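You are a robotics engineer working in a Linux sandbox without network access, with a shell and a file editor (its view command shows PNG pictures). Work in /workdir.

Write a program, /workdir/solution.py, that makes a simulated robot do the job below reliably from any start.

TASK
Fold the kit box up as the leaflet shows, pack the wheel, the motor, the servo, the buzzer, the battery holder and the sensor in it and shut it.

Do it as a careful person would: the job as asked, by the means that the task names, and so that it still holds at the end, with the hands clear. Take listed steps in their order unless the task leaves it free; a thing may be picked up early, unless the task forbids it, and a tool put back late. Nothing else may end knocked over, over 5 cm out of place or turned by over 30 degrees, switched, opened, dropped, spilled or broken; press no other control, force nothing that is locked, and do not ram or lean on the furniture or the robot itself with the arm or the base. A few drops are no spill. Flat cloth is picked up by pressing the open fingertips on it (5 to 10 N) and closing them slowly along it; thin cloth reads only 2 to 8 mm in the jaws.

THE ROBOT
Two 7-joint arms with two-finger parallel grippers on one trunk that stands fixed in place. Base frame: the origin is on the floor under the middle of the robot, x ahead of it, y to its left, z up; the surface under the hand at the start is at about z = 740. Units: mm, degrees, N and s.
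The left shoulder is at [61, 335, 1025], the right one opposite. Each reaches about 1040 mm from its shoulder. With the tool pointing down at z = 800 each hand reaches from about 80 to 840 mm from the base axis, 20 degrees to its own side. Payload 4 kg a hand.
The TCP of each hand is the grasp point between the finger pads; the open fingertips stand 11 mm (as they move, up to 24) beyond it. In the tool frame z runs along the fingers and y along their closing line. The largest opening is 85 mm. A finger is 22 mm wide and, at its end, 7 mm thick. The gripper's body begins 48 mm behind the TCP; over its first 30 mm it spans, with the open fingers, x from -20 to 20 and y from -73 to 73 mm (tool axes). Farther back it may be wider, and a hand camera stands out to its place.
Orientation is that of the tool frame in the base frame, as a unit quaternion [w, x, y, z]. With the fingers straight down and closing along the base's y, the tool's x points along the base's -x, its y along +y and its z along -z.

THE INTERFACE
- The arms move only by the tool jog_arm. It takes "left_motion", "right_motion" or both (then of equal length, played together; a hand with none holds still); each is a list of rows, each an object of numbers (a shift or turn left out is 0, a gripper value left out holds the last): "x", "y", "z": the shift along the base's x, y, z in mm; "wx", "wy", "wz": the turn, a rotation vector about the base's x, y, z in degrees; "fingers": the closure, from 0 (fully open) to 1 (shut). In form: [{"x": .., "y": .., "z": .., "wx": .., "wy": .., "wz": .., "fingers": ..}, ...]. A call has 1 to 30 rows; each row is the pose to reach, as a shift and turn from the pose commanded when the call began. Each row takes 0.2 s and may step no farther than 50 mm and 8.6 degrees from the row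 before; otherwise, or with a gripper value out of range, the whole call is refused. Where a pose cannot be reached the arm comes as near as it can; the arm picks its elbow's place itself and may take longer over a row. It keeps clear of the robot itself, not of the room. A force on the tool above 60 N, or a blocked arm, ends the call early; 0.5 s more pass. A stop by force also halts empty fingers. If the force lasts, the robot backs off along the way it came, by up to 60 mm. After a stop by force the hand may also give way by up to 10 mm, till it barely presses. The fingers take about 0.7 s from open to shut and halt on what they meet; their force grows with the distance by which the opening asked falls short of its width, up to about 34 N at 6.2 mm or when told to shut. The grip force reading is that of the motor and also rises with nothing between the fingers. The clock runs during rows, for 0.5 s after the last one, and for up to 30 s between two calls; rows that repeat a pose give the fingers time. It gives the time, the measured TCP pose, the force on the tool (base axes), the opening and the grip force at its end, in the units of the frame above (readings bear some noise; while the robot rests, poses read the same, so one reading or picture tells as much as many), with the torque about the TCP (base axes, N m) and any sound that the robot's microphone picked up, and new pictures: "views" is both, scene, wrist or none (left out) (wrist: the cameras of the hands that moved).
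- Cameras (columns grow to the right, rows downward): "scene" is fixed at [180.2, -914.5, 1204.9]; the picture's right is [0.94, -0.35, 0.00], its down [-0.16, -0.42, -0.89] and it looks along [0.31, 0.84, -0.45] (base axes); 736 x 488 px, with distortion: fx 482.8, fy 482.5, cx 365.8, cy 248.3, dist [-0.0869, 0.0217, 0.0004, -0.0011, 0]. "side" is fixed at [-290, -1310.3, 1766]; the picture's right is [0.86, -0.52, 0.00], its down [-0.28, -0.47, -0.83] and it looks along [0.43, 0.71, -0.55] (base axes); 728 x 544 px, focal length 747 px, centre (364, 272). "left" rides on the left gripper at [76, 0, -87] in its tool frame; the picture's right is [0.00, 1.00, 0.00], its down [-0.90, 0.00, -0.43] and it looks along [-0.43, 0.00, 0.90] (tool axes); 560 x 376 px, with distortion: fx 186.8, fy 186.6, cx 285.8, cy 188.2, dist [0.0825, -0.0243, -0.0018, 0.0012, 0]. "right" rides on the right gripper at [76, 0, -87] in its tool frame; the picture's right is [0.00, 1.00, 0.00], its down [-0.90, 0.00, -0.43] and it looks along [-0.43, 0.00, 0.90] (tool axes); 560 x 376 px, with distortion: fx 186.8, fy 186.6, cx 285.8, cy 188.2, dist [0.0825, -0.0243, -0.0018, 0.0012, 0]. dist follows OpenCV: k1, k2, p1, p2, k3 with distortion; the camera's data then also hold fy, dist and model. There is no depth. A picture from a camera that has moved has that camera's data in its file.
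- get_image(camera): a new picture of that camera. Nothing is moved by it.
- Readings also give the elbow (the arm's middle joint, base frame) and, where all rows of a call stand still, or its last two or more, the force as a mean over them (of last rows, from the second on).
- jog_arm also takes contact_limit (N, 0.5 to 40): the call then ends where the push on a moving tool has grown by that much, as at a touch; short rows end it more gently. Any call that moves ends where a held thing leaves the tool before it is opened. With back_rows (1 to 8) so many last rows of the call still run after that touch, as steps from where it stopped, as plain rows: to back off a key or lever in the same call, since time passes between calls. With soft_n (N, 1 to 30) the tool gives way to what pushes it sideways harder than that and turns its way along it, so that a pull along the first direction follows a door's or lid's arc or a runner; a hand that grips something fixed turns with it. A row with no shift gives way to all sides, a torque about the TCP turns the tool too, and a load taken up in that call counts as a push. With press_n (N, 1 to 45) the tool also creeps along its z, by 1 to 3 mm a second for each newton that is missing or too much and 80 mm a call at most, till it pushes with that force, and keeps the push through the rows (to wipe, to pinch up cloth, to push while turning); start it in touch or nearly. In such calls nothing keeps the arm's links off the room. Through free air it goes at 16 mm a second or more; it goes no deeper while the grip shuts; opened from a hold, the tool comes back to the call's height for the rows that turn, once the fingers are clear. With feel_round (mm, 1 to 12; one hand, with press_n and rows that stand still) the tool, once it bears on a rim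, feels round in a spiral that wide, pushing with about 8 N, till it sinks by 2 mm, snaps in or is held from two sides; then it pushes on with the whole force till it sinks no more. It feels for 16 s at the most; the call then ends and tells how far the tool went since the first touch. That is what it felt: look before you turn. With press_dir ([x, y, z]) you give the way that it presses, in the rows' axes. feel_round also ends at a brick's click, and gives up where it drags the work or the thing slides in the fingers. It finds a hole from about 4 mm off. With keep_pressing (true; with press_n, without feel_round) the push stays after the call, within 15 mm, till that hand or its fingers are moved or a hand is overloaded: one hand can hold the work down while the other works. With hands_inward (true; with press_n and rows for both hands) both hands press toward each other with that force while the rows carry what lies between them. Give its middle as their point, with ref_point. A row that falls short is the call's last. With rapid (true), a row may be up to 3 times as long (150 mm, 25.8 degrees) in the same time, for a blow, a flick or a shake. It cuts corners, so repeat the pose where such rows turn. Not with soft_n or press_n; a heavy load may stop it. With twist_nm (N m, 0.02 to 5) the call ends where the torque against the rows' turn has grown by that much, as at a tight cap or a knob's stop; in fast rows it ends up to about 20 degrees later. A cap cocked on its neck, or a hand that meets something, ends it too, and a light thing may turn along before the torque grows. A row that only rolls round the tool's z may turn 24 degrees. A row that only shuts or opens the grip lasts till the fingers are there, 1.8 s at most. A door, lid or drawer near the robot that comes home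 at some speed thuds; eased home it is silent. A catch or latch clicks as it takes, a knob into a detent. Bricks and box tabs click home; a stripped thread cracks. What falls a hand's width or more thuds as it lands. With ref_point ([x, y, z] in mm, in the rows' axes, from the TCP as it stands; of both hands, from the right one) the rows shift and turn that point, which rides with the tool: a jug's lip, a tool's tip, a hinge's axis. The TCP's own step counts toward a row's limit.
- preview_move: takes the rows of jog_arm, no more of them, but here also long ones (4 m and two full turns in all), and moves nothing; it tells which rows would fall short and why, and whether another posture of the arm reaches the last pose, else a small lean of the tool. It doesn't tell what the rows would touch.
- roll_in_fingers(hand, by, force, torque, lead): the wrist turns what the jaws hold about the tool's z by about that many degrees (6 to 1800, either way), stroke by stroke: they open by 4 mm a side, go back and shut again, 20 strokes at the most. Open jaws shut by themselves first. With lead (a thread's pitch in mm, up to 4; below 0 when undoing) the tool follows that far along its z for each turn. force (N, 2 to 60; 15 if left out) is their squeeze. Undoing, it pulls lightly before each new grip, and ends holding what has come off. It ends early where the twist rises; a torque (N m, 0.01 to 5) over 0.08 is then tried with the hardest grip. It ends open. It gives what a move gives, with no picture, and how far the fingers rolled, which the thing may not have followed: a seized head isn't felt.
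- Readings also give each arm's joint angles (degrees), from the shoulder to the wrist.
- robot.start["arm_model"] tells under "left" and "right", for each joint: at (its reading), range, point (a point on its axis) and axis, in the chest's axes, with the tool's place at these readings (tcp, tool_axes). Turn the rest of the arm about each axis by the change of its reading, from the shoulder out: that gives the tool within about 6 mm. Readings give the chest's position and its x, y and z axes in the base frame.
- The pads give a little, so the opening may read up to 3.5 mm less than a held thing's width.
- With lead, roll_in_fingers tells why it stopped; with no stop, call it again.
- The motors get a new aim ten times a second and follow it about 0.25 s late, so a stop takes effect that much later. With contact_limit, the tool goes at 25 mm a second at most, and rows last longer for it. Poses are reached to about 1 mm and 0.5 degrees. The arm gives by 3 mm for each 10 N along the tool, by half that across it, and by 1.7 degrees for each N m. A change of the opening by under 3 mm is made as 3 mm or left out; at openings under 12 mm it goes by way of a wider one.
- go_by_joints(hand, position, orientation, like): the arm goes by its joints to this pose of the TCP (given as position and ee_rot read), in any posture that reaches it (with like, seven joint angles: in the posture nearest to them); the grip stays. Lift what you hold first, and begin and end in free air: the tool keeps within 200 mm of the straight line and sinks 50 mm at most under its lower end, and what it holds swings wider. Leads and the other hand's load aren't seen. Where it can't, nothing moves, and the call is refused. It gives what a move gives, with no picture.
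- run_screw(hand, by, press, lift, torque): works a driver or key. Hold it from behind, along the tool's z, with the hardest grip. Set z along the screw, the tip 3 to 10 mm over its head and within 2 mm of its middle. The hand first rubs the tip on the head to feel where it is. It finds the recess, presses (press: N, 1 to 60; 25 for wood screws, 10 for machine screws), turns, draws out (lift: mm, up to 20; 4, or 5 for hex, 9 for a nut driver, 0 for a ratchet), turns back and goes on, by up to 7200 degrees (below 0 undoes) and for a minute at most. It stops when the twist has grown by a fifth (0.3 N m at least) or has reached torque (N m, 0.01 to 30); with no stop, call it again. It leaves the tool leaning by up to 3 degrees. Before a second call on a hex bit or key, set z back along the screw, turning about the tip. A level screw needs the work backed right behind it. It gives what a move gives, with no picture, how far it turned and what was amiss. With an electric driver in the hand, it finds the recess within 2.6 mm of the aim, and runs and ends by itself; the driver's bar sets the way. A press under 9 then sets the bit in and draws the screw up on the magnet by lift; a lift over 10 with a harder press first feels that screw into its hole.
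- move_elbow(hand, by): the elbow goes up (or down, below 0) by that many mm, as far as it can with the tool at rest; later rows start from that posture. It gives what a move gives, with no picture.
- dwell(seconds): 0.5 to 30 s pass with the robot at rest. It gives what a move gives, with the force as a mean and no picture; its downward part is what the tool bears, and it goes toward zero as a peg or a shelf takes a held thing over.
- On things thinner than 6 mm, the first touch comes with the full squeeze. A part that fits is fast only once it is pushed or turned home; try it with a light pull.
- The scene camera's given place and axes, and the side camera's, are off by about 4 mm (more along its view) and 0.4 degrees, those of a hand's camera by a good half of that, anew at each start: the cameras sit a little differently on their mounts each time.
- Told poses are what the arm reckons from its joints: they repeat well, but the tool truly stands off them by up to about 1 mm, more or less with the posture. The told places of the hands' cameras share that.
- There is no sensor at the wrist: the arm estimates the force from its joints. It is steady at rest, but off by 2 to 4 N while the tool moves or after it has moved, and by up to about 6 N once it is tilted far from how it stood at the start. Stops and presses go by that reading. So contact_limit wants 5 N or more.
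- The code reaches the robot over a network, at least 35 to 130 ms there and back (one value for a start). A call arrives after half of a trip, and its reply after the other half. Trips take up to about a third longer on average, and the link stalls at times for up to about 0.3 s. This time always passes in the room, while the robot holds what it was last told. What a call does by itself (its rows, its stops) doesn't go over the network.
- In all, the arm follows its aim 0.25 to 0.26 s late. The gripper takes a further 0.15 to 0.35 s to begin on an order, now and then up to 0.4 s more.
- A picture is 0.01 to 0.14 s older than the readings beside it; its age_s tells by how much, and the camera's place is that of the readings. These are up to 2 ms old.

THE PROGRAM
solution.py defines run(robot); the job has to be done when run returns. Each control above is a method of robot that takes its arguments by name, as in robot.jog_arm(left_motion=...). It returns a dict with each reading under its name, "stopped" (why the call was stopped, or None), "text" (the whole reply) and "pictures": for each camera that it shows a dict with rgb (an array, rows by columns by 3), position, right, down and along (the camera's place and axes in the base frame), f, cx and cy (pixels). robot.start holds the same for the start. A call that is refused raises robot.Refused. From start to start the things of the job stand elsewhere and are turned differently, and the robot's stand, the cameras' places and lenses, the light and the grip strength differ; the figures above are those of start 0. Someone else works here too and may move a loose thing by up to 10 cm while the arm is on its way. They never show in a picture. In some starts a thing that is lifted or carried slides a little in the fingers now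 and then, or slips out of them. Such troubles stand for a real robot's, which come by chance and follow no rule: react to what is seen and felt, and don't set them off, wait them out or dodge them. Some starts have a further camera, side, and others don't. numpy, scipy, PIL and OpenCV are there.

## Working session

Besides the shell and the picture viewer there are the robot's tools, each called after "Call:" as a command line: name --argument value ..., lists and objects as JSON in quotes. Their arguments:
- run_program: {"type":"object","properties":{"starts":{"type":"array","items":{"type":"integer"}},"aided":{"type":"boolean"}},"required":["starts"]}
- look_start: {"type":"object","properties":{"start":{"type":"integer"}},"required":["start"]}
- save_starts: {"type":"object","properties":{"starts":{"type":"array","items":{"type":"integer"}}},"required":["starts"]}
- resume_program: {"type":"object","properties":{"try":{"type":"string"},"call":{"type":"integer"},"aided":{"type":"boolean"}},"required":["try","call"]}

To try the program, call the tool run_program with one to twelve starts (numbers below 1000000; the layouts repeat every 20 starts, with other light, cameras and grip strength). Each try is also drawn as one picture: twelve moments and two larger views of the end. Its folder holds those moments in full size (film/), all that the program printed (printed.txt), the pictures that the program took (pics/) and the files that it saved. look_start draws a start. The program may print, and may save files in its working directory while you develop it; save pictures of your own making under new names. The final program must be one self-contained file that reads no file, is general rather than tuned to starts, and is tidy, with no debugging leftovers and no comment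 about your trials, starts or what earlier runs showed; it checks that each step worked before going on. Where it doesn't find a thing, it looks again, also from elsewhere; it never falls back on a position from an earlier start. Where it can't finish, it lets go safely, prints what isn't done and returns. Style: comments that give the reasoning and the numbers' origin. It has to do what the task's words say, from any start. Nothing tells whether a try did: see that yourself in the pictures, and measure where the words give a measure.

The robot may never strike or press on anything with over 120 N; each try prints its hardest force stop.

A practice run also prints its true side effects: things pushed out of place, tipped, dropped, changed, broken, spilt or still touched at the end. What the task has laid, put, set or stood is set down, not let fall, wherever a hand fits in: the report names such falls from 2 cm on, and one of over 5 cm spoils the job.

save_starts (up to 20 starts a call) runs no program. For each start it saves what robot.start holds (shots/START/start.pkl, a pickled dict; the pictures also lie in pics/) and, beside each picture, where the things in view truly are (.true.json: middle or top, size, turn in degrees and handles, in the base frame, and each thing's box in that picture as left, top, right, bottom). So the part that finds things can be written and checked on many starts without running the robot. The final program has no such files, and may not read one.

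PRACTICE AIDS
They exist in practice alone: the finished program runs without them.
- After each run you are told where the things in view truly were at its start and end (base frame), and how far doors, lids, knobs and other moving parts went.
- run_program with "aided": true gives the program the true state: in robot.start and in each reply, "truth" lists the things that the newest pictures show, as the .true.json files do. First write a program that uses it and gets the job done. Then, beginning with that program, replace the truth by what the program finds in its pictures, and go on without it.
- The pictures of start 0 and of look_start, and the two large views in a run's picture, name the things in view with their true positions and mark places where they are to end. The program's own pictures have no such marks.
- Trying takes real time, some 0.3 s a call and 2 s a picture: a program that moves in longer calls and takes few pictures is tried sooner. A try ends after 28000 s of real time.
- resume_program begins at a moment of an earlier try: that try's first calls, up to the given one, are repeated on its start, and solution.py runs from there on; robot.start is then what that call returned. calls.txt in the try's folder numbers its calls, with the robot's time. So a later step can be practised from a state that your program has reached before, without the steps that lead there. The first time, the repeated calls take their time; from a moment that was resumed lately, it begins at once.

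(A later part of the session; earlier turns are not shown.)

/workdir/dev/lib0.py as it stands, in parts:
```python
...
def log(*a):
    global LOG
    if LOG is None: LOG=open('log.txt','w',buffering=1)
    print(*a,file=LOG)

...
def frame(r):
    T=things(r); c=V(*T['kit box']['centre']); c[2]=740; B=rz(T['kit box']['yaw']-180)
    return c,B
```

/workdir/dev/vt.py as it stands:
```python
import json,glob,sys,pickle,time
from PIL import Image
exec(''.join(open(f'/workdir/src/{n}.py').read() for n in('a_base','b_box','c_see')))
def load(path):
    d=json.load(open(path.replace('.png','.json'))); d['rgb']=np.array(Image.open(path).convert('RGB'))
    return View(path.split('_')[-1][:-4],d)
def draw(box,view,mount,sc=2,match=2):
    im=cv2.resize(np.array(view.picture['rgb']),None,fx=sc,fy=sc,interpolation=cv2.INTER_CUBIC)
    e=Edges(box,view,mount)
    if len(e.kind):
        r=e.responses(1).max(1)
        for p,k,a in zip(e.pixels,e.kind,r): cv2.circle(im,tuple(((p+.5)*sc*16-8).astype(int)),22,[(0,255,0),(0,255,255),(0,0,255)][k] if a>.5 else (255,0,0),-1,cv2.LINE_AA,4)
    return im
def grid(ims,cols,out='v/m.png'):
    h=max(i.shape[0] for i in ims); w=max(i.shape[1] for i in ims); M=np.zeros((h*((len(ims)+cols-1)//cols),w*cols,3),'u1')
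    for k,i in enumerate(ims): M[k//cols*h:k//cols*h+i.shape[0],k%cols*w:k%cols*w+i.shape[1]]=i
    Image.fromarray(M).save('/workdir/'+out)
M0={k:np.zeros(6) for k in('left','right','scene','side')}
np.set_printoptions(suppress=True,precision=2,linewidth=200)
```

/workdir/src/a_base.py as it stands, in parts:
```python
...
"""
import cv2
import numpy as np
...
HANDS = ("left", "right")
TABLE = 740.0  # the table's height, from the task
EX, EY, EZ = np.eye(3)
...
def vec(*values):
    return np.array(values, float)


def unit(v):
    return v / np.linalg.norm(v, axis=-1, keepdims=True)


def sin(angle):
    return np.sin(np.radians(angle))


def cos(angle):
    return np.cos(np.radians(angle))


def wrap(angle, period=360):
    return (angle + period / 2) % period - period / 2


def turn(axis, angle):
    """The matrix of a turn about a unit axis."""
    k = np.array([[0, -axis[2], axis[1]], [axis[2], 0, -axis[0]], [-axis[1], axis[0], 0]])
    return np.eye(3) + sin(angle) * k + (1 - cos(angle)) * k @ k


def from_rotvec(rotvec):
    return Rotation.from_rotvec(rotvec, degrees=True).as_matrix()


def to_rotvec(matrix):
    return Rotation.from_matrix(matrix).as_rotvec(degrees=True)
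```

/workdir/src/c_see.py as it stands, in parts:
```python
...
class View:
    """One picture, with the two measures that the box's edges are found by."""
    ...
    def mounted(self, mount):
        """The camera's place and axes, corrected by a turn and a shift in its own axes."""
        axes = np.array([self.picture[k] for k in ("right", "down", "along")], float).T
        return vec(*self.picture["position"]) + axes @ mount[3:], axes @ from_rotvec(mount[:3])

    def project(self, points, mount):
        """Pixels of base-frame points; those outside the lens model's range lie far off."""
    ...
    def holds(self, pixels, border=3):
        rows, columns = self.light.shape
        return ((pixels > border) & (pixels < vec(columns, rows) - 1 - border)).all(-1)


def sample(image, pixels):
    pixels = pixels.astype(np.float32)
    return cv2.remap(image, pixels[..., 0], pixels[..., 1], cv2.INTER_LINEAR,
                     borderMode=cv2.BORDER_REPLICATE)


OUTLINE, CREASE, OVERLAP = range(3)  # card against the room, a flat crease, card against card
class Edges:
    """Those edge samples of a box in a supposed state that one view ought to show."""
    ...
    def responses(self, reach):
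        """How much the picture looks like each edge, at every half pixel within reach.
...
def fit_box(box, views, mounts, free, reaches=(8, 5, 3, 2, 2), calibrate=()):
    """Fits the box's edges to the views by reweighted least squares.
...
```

View /workdir/v/m.png

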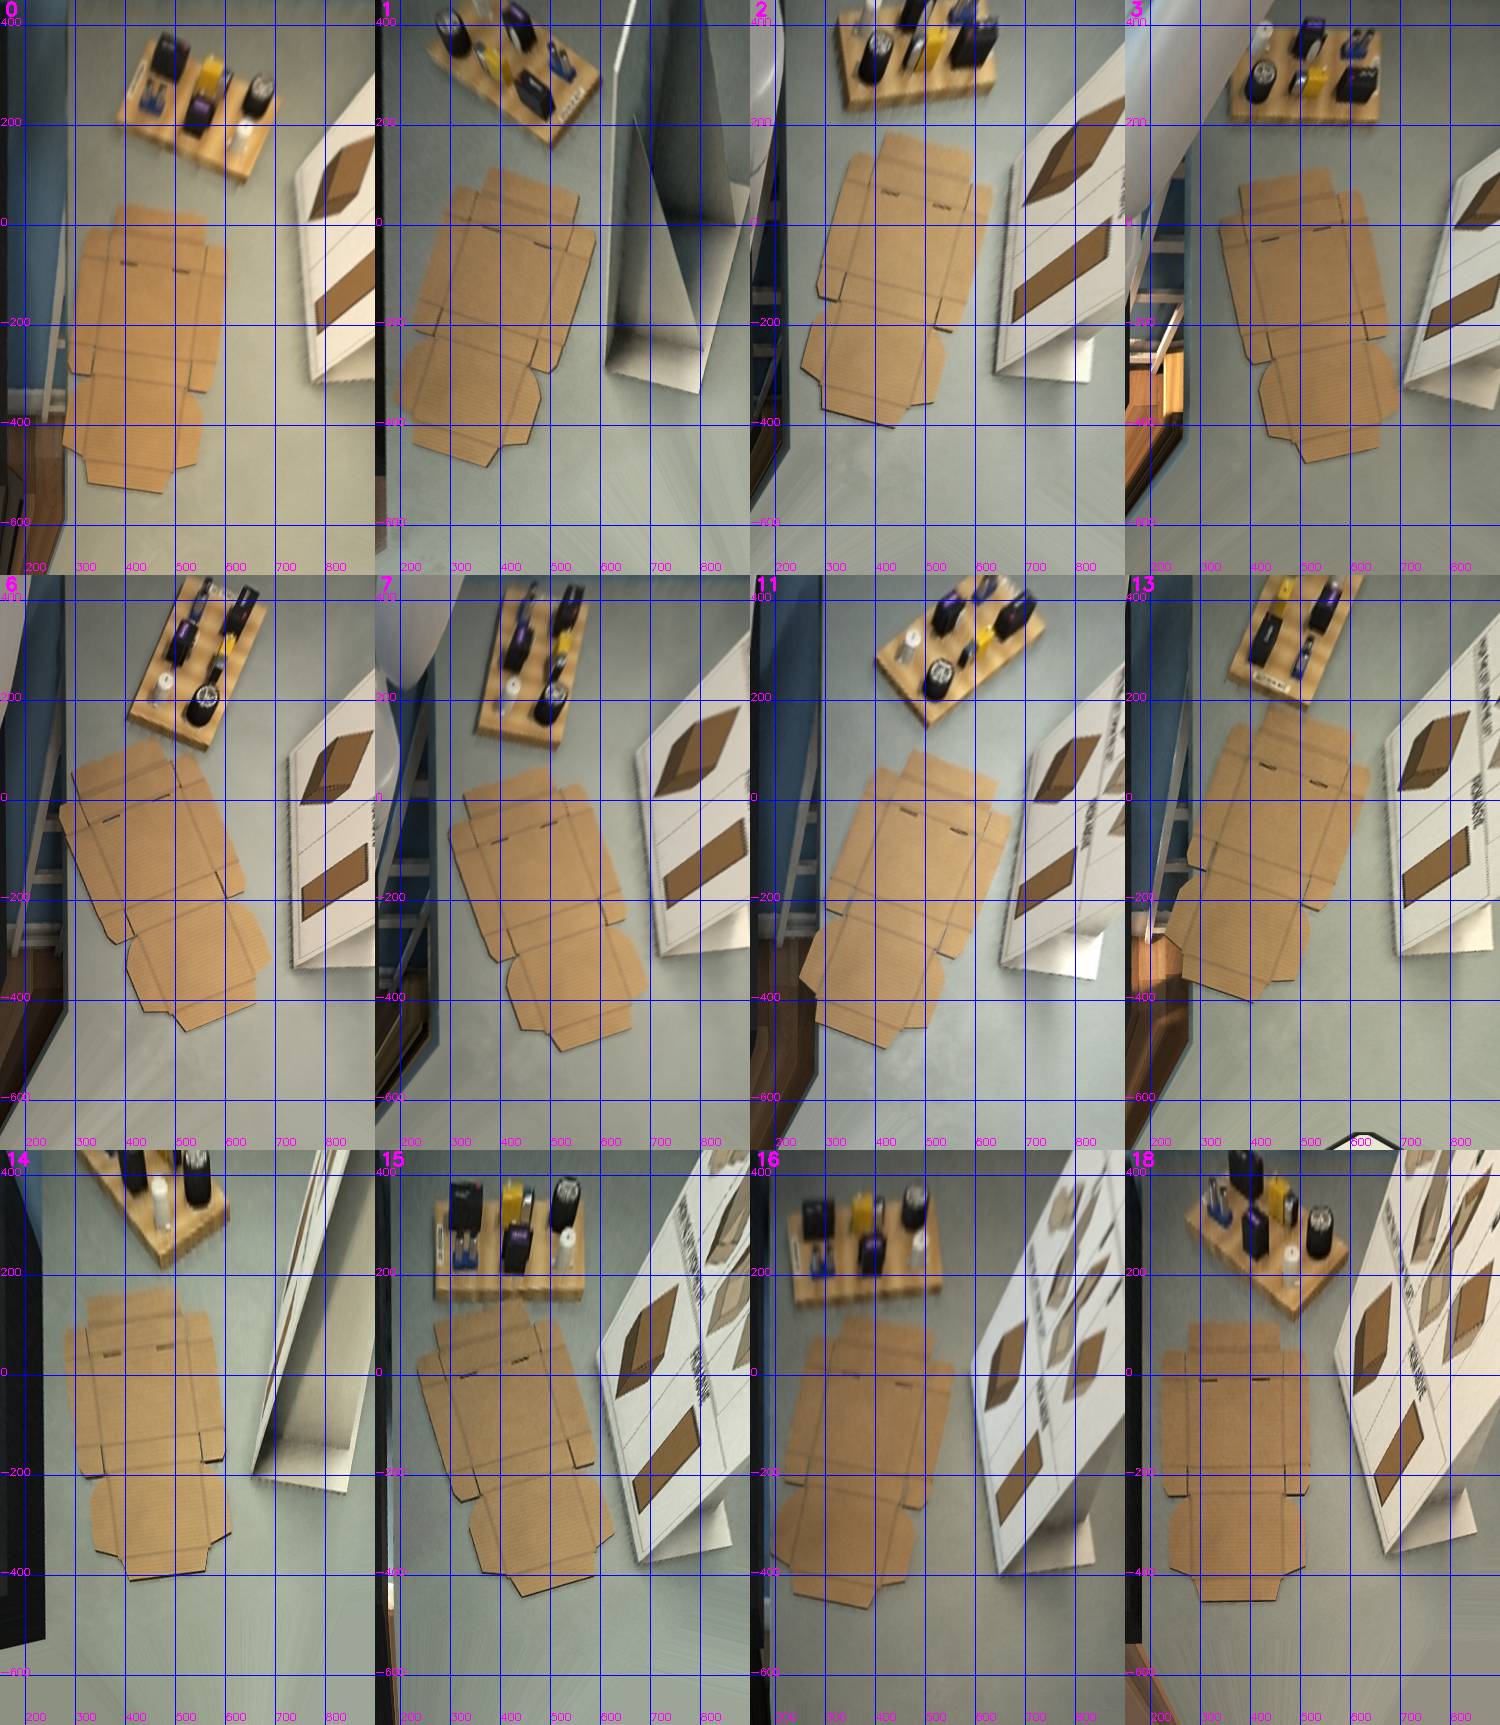

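```bash
cd /workdir; cat > dev/t3.py <<'E'
exec(open('dev/vt.py').read())
ims=[]; N=('wheel','motor','servo','buzzer','battery holder','sensor')
for S in (0,1,2,6,13,16):
    T=json.load(open(f'runs/045_start{S}/T.json')); b=Box(*T['kit box']['centre'][:2],wrap(T['kit box']['yaw']-180))
    L=[load(f) for f in sorted(glob.glob(f'runs/045_start{S}/pics/*_left.png'))]
    b1,m,q=fit_box(b,L[1:5],M0,dict(x=10,y=10,yaw=3),calibrate=['left'])
    for n in N:
        c=vec(*T[n]['centre']); top=T[n]['foot_top_z'][1]
        def cost(v):
            e=v.mounted(m['left'])[0]; u=v.project(c,m['left'])
            return np.hypot(*(e-c)[:2])/(e-c)[2]+(e-c)[2]/400+(u[1]>200)*9+(not v.holds(u,30))*9
        v=min(L[5:],key=cost)
        a,bb=np.meshgrid(np.arange(-45,45,1/3),-np.arange(-45,45,1/3)); P=np.stack([a,bb,a*0],-1)@turn(EZ,T[n]['yaw']).T+vec(c[0],c[1],top-1)
        im=sample(np.array(v.picture['rgb']),v.project(P,m['left']))
        w,h,_=T[n]['size']; cv2.rectangle(im,(int(135-w*1.5),int(135-h*1.5)),(int(135+w*1.5),int(135+h*1.5)),(0,255,0),1)
        ims.append(im)
        if S==0: print(T[n])
grid(ims,6)
E
python3 dev/t3.py
```

```text
{'name': 'wheel', 'centre': [654.0, 232.0, 758.0], 'size': [50.0, 50.0, 18.0], 'yaw': -114.0, 'tilt': 0, 'foot_top_z': [749.0, 767.0]}
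{'name': 'motor', 'centre': [569.0, 266.0, 760.0], 'size': [61.0, 22.0, 23.0], 'yaw': -22.0, 'tilt': 0, 'foot_top_z': [749.0, 772.0]}
{'name': 'servo', 'centre': [537.0, 194.0, 759.0], 'size': [54.0, 42.0, 20.0], 'yaw': -27.0, 'tilt': 0, 'foot_top_z': [749.0, 769.0]}
{'name': 'buzzer', 'centre': [620.0, 155.0, 758.0], 'size': [44.0, 30.0, 18.0], 'yaw': -29.0, 'tilt': 0, 'foot_top_z': [749.0, 767.0]}
{'name': 'battery holder', 'centre': [481.0, 305.0, 758.0], 'size': [62.0, 34.0, 18.0], 'yaw': -26.0, 'tilt': 0, 'foot_top_z': [749.0, 767.0]}
{'name': 'sensor', 'centre': [449.0, 231.0, 758.0], 'size': [48.0, 22.0, 18.0], 'yaw': -21.0, 'tilt': 0, 'foot_top_z': [749.0, 767.0]}
```

View /workdir/v/m.png

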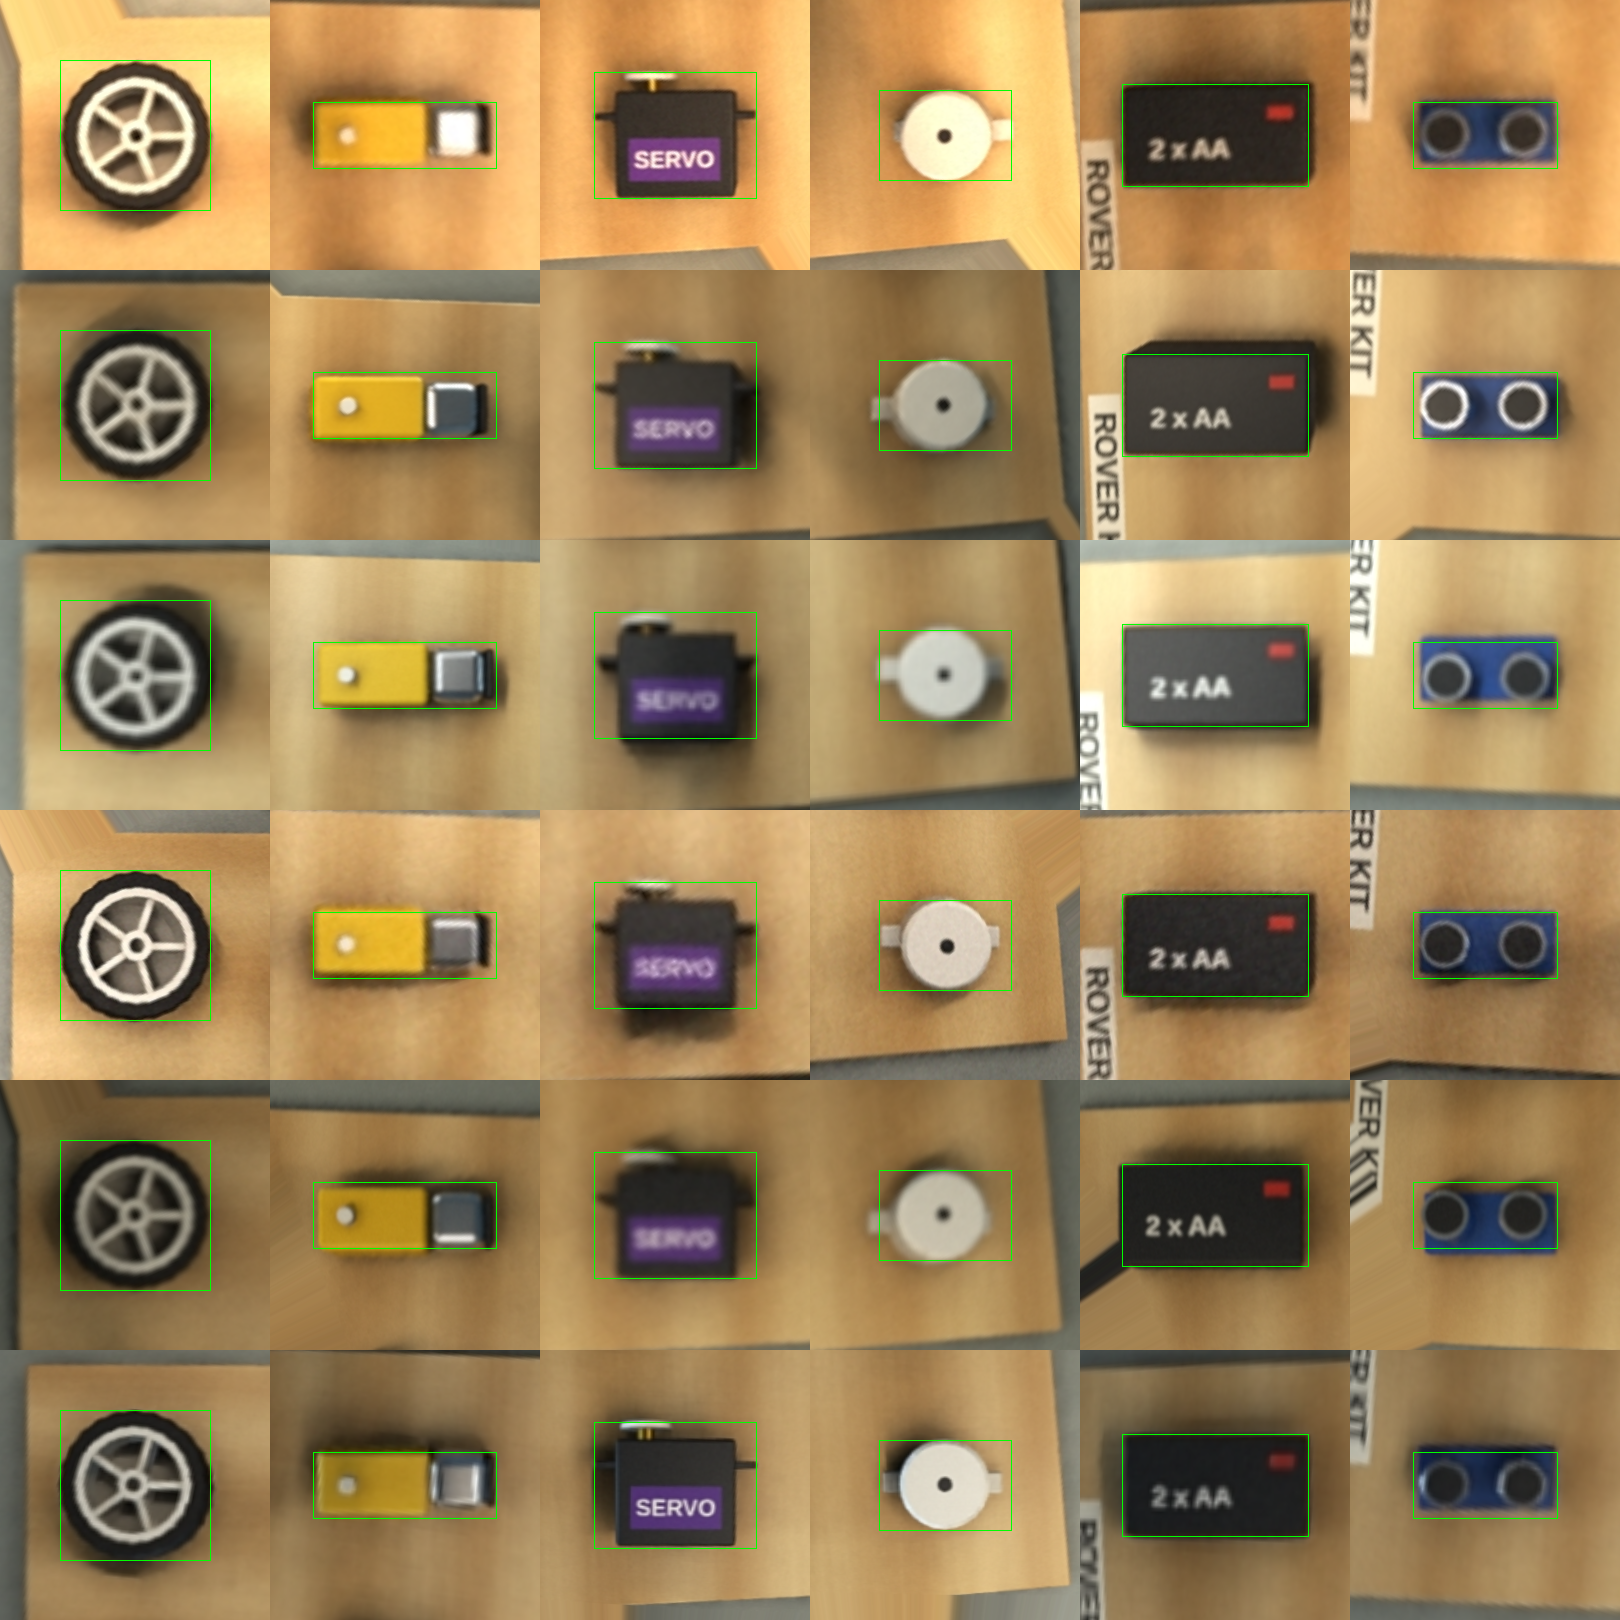

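```bash
cd /workdir; cat > src/e_arm.py <<'E'
# ---------------------------------------------------------------------------- the hands

OPEN = 85.0  # the widest opening
PAD = 11.0  # half a finger's width
UP_SLOWLY = 8  # mm a row, for moves in touch with the card


class Blocked(Exception):
    """A move was ended by a force or by something in the arm's way."""


class Pose:
    """The TCP's place, the tool's axes and the opening of the fingers."""

    def __init__(self, position, axes, gap):
        self.position, self.axes, self.gap = position, axes, gap

    def shifted(self, shift):
        return Pose(self.position + shift, self.axes, self.gap)

    def raised(self, height):
        return self.shifted(height * EZ)

    def backed(self, way):
        return self.shifted(-way * self.axes[:, 2])

    def opened(self, gap):
        return Pose(self.position, self.axes, gap)

    def on(self, box):
        """This pose of the box frame, in the base frame."""
        return Pose(box.origin + box.axes @ self.position, box.axes @ self.axes, self.gap)


def tip_depth(gap):
    """How far the fingertips stand beyond the TCP: they swing on 57 mm links as they close."""
    return 24.2 - 57.15 * (cos(5.8) - np.sqrt(1 - (gap / 2 / 57.15 - sin(5.8)) ** 2))


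def tips(point, axes, gap=0.0, x=0.0, y=0.0):
    """The pose that puts the spot (x, y) of the plane of the fingertips at a point."""
    return Pose(point - axes @ vec(x, y, tip_depth(gap)), axes, gap)


def down(azimuth, tilt=0.0):
    """Tool axes pointing down, the camera towards `azimuth`, then tilted to point towards +Y."""
    return turn(EX, tilt) @ turn(EZ, azimuth) @ np.diag([1.0, -1, -1])


def axes_from(y, z):
    return np.column_stack([np.cross(y, z), y, z])


class Kinematics:
    """An arm's joints, from the model that the robot gives at the start."""

    def __init__(self, start, side):
        model = start["arm_model"][side]
        chest, origin = np.array(start["chest axes"]).T, vec(*start["chest position"])
        self.zero, self.limits = vec(*model["at"]), np.array(model["range"], float)
        self.points = np.array(model["point"]) @ chest.T + origin
        self.axes = unit(np.array(model["axis"]) @ chest.T)
        self.tcp = chest @ model["tcp"] + origin
        self.tool = Rotation.from_matrix(chest @ np.array(model["tool_axes"]).T).as_matrix()

    def forward(self, joints):
        """The TCP's place and axes, and a point on each joint's axis with that axis."""
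        r, t, points, axes = np.eye(3), np.zeros(3), [], []
        for point, axis, angle in zip(self.points, self.axes, joints - self.zero):
            points.append(r @ point + t)
            axes.append(r @ axis)
            step = turn(axis, angle)
            r, t = r @ step, t + r @ (point - step @ point)
        return r @ self.tcp + t, r @ self.tool, np.array(points), np.array(axes)

    def posture(self, pose):
        """Joints for a pose with the elbow up, and how many degrees they keep from their ends."""
        joints = vec(30, 40, 0, 90, 0, 50, 0)
        for count in range(80):
            position, tool, points, axes = self.forward(joints)
            # 300 mm, about a link's length, counts as much as a radian.
            miss = np.r_[(pose.position - position) / 300, np.radians(to_rotvec(pose.axes @ tool.T))]
            slope = np.vstack([np.cross(axes, position - points).T / 300, axes.T])
            inverse = slope.T @ np.linalg.inv(slope @ slope.T + 1e-4 * np.eye(6))
            elbow_up = -0.3 * np.radians(joints[2]) * np.eye(7)[2] * (count < 60)
            step = inverse @ miss + (np.eye(7) - inverse @ slope) @ elbow_up
            joints = wrap(joints + np.degrees(step) * min(1, 0.3 / (abs(step).max() + 1e-9)))
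            if abs(step).max() < 1e-4:
                break
        room = min((joints - self.limits[:, 0]).min(), (self.limits[:, 1] - joints).min())
        return joints, room if np.linalg.norm(miss) < 0.01 else -180.0


class Arms:
    """Moves both hands through poses of the base frame, and keeps their newest readings."""

    def __init__(self, robot):
        self.robot, self.reading, self.heard = robot, robot.start, ""
        self.kinematics = {side: Kinematics(robot.start, side) for side in HANDS}
        self.aim = {side: self.pose(side) for side in HANDS}
        self.holding = {}

    def pose(self, side):
        w, x, y, z = self.reading[side + "_ee_rot"]
        return Pose(vec(*self.reading[side + "_position"]),
                    Rotation.from_quat([x, y, z, w]).as_matrix(), self.gap(side))

    def gap(self, side):
        return float(self.reading[side + "_finger_gap"])

    def force(self, side):
        return vec(*self.reading[side + "_ft_force"])

    def take_stock(self, side):
        """Rows count from the robot's own aim, which stops and presses shift: start afresh."""
        self.aim[side] = self.pose(side).opened(self.aim[side].gap)

    def move(self, paths, step=45.0, twist=8.0, **options):
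        """Plays a list of poses for each hand in `paths`; returns why it stopped, or None."""
        rows = {side: [] for side in paths}
        for goals in zip(*paths.values()):
            starts = [(rows[side] or [self.aim[side]])[-1] for side in paths]
            legs = [(b.position - a.position, to_rotvec(b.axes @ a.axes.T))
                    for a, b in zip(starts, goals)]
            count = 1 + int(max(max(np.linalg.norm(shift) / step, np.linalg.norm(spin) / twist)
                                for shift, spin in legs))
            for side, a, b, (shift, spin) in zip(paths, starts, goals, legs):
                rows[side] += [Pose(a.position + shift * k, from_rotvec(spin * k) @ a.axes, b.gap)
                               for k in np.arange(1, count + 1) / count]
        while any(rows.values()):
            batch = {side: rows[side][:30] for side in rows}
            stopped = self.jog(batch, options)
            done = 30
            if stopped and "held thing left" in stopped and "contact_limit" not in options:
                # A panel that slides off the fingers reads as a lost load: go on from that row.
                done = int(re.search(r"row (\d+)", stopped).group(1)) - 1
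            elif stopped and "contact_limit" in options:
                return stopped
            elif stopped:
                raise Blocked(stopped)
            rows = {side: rows[side][done:] for side in rows}
        return None

    def jog(self, batch, options):
        motions = {}
        for side, poses in batch.items():
            aim = self.aim[side]
            motions[side + "_motion"] = [dict(zip(
                ("x", "y", "z", "wx", "wy", "wz", "fingers"),
                map(float, (*(p.position - aim.position), *to_rotvec(p.axes @ aim.axes.T),
                            np.clip(1 - p.gap / OPEN, 0, 1))))) for p in poses]
        self.reading = self.robot.jog_arm(**motions, **options)
        self.heard += str(self.reading.get("heard") or "")
        for side, poses in batch.items():
            self.aim[side] = poses[-1]
            short = any(key.startswith(side + " hand out of reach") for key in self.reading)
            if self.reading["stopped"] or short:
                self.take_stock(side)
        return self.reading["stopped"]

    def travel(self, side, pose):
        """Goes through free air by the joints, so that each step begins in a known posture."""
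        joints, _ = self.kinematics[side].posture(pose)
        x, y, z, w = map(float, Rotation.from_matrix(pose.axes).as_quat())
        self.reading = self.robot.go_by_joints(
            hand=side, position=pose.position.tolist(), orientation=[w, x, y, z],
            like=joints.tolist())
        self.take_stock(side)
        if self.reading["stopped"]:
            raise Blocked(self.reading["stopped"])
        self.move({side: [pose]})

    def wait(self, seconds):
        self.reading = self.robot.dwell(seconds=seconds)

    def hold(self, side, force, sideways=(0, 0, 0)):
        """Presses straight down with the fingers, from just above, and keeps pressing."""
        press = dict(press_n=force, keep_pressing=True, press_dir=[0, 0, -1])
        self.holding[side] = force
        self.move({side: [self.aim[side]] * 6}, **press)
        self.ease(side, sideways)

    def ease(self, side, sideways):
        """A tilted tool gives sideways as it presses; shifts it till only `sideways` is felt."""
        press = dict(press_n=self.holding[side], keep_pressing=True, press_dir=[0, 0, -1])
        for _ in range(2):
            # The arm gives about 0.55 mm a newton; a little less keeps this from overshooting.
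            shift = 0.45 * (self.force(side) - sideways) * vec(1, 1, 0)
            self.move({side: [self.aim[side].shifted(shift)] * 3}, **press)

    def let_go(self, side, height=30):
        """Lifts a holding hand, undoing the sideways shift as the load falls: else it drags."""
        spring = 0.6 * self.holding.pop(side)
        aim = self.aim[side]
        shift = (self.pose(side).position - aim.position) * vec(1, 1, 0)
        self.move({side: [aim.raised(spring / 2).shifted(shift * 0.25),
                          aim.raised(spring).shifted(shift * 0.75),
                          aim.raised(spring + 8).shifted(shift)]})
        self.take_stock(side)
        if height:
            self.move({side: [self.aim[side].raised(height)]})

    def view(self, camera):
        return View(camera, self.robot.get_image(camera=camera)["pictures"][camera])


E
sed -i 's/^import cv2$/import re\n\nimport cv2/' src/a_base.py
cat >> src/c_see.py <<'E'
def family(name):
    """A panel and all that hangs on it."""
    return [name] + [kin for child in HINGES if PANELS[child][0] == name for kin in family(child)]


def likeness(box, views, mounts, panels=None, reach=1):
    """Edges that show count for a supposed state of the box, and missing ones against it."""
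    total = 0.0
    for view in views:
        edges = Edges(box, view, mounts[view.camera], panels)
        if len(edges.kind):
            response = edges.responses(reach)
            told = (response != 0).any(1) | (edges.kind != OVERLAP)
            total += (response.max(1).clip(0, 1) - 0.5)[told].sum()
    return total


def find_blank(views, mounts):
    """Roughly finds the flat blank: a brown patch of its shape, with a margin that isn't brown."""
    cell, corner = 4.0, vec(0, -800)
    x, y = np.meshgrid(np.arange(0, 1000, cell), np.arange(-800, 600, cell))
    votes = np.zeros(x.shape, np.float32)
    for view in views:
        pixels = view.project(np.stack([x, y, x * 0 + TABLE + 2 * HALF], -1), mounts[view.camera])
        brown = sample(view.brown, pixels)
        seen = view.holds(pixels) & (sample(view.light, pixels) > np.log(120))
        # The table and the card are the two commonest colours: part them half way.
        middle = np.mean(np.percentile(brown[seen], [25, 92]))
        votes += np.tanh((brown - middle) / 0.03) * seen
    best = (-np.inf, None)
    for yaw in np.arange(-45, 46, 2.0):
        shape = np.zeros((221, 221), np.uint8)
        for *_, outline in PANELS.values():
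            corners = np.array(outline) @ turn(EZ, yaw)[:2, :2].T / cell + 110
            cv2.fillPoly(shape, [np.round(corners).astype(np.int32)], 1)
        square = np.ones((11, 11), np.uint8)
        rim = 2.0 * shape - cv2.erode(shape, square) * 0.7 - cv2.dilate(shape, square)
        score = cv2.filter2D(votes.clip(-1, 1), -1, rim, borderType=cv2.BORDER_CONSTANT)
        row, column = np.unravel_index(score.argmax(), score.shape)
        if score.max() > best[0]:
            best = (score.max(), Box(*(corner + cell * vec(column, row)), yaw))
    return best[1]


E
cat > dev/t4.py <<'E'
exec(open('dev/vt.py').read())
for s in range(20):
    st=pickle.load(open(f'shots/{s}/start.pkl','rb')); T={}
    for f in glob.glob(f'shots/{s}/pics/*.true.json'):
        d=json.load(open(f)); d=d if isinstance(d,list) else d.get('things',d)
        for t in d: T[t['name']]=t
    k=T['kit box']; tr=vec(*k['centre'][:2],wrap(k['yaw']-180)); o=[]
    for cams in(('right',),('scene',),('right','scene')):
        vs=[View(c,st['pictures'][c]) for c in cams]; b=find_blank(vs,M0); o.append(vec(b['x'],b['y'],b['yaw'])-tr)
    b,m,q=fit_box(b,vs[:1],M0,dict(x=10,y=10,yaw=3),calibrate=['right'])
    print(s,*o,vec(b['x'],b['y'],b['yaw'])-tr,round(q,2))
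E
time python3 dev/t4.py
```

```text
0 [ 3.  0. -1.] [ -1. -12.  -1.] [-1. -8. -1.] [ 0.92 -1.15  0.71] 0.86
1 [-3. -2.  1.] [-15.  10.   1.] [-3.  2. -1.] [-2.15 -0.3   0.58] 0.89
2 [-3.  1.  0.] [-11.   5.   0.] [-7.  1.  0.] [-5.12 -0.81 -0.36] 0.84
3 [0. 0. 0.] [-8. -8.  0.] [-4. -4.  0.] [-0.96 -0.44 -0.12] 0.89
4 [ 3.  2. -1.] [15. 22. -1.] [ 7.  6. -1.] [ 1.47  0.69 -0.04] 0.91
5 [-3. -1.  0.] [1. 7. 0.] [-3.  3.  0.] [-3.06  1.    0.33] 0.86
6 [ 2.  0. -1.] [-2. 12.  1.] [-2.  4.  1.] [-0.3  -0.03 -0.23] 0.77
7 [-4.  1.  1.] [-16. -11.   1.] [-12.  -7.   1.] [-2.72 -2.02  0.12] 0.75
8 [ 1. -3.  0.] [  1. -11.   0.] [ 1. -7.  0.] [ 2.85 -0.66 -0.66] 0.87
9 [-2. -3.  0.] [-2.  9.  0.] [-2.  5.  0.] [-0.41 -0.34  0.  ] 0.85
10 [ 3. -2.  0.] [-1.  2.  0.] [-1.  2.  0.] [ 3.84  0.53 -0.35] 0.86
11 [-1. -3.  0.] [7. 5. 0.] [3. 1. 0.] [ 1.59 -2.38  0.22] 0.92
12 [-2.  5. -1.] [-14.   1.   1.] [-14.   1.   1.] [-3.17  0.62 -0.24] 0.88
13 [2. 7. 0.] [2. 7. 0.] [-2.  3.  0.] [ 2.01  2.66 -0.27] 0.85
14 [-5.  3.  0.] [-1. -5.  0.] [-1. -5.  0.] [-2.37 -1.98 -0.31] 0.82
15 [ 0.  4. -1.] [0. 4. 1.] [ 0.  4. -1.] [0.72 3.65 0.03] 0.85
16 [ 2. -5. -1.] [ 6. -5. -1.] [ 6. -5. -1.] [ 2.2  -1.53  0.07] 0.88
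17 [2. 2. 0.] [-2.  6.  0.] [2. 2. 0.] [2.13 0.74 0.5 ] 0.88
18 [ 4. -1.  0.] [ -8. -17.   0.] [ 0. -9.  0.] [ 4.73 -1.78 -0.38] 0.87
19 [-3. -2.  1.] [-7. -6.  1.] [-3. -2.  1.] [-1.93  2.33 -0.14] 0.9
real	0m32.903s
user	0m32.822s
sys	0m0.197s
```

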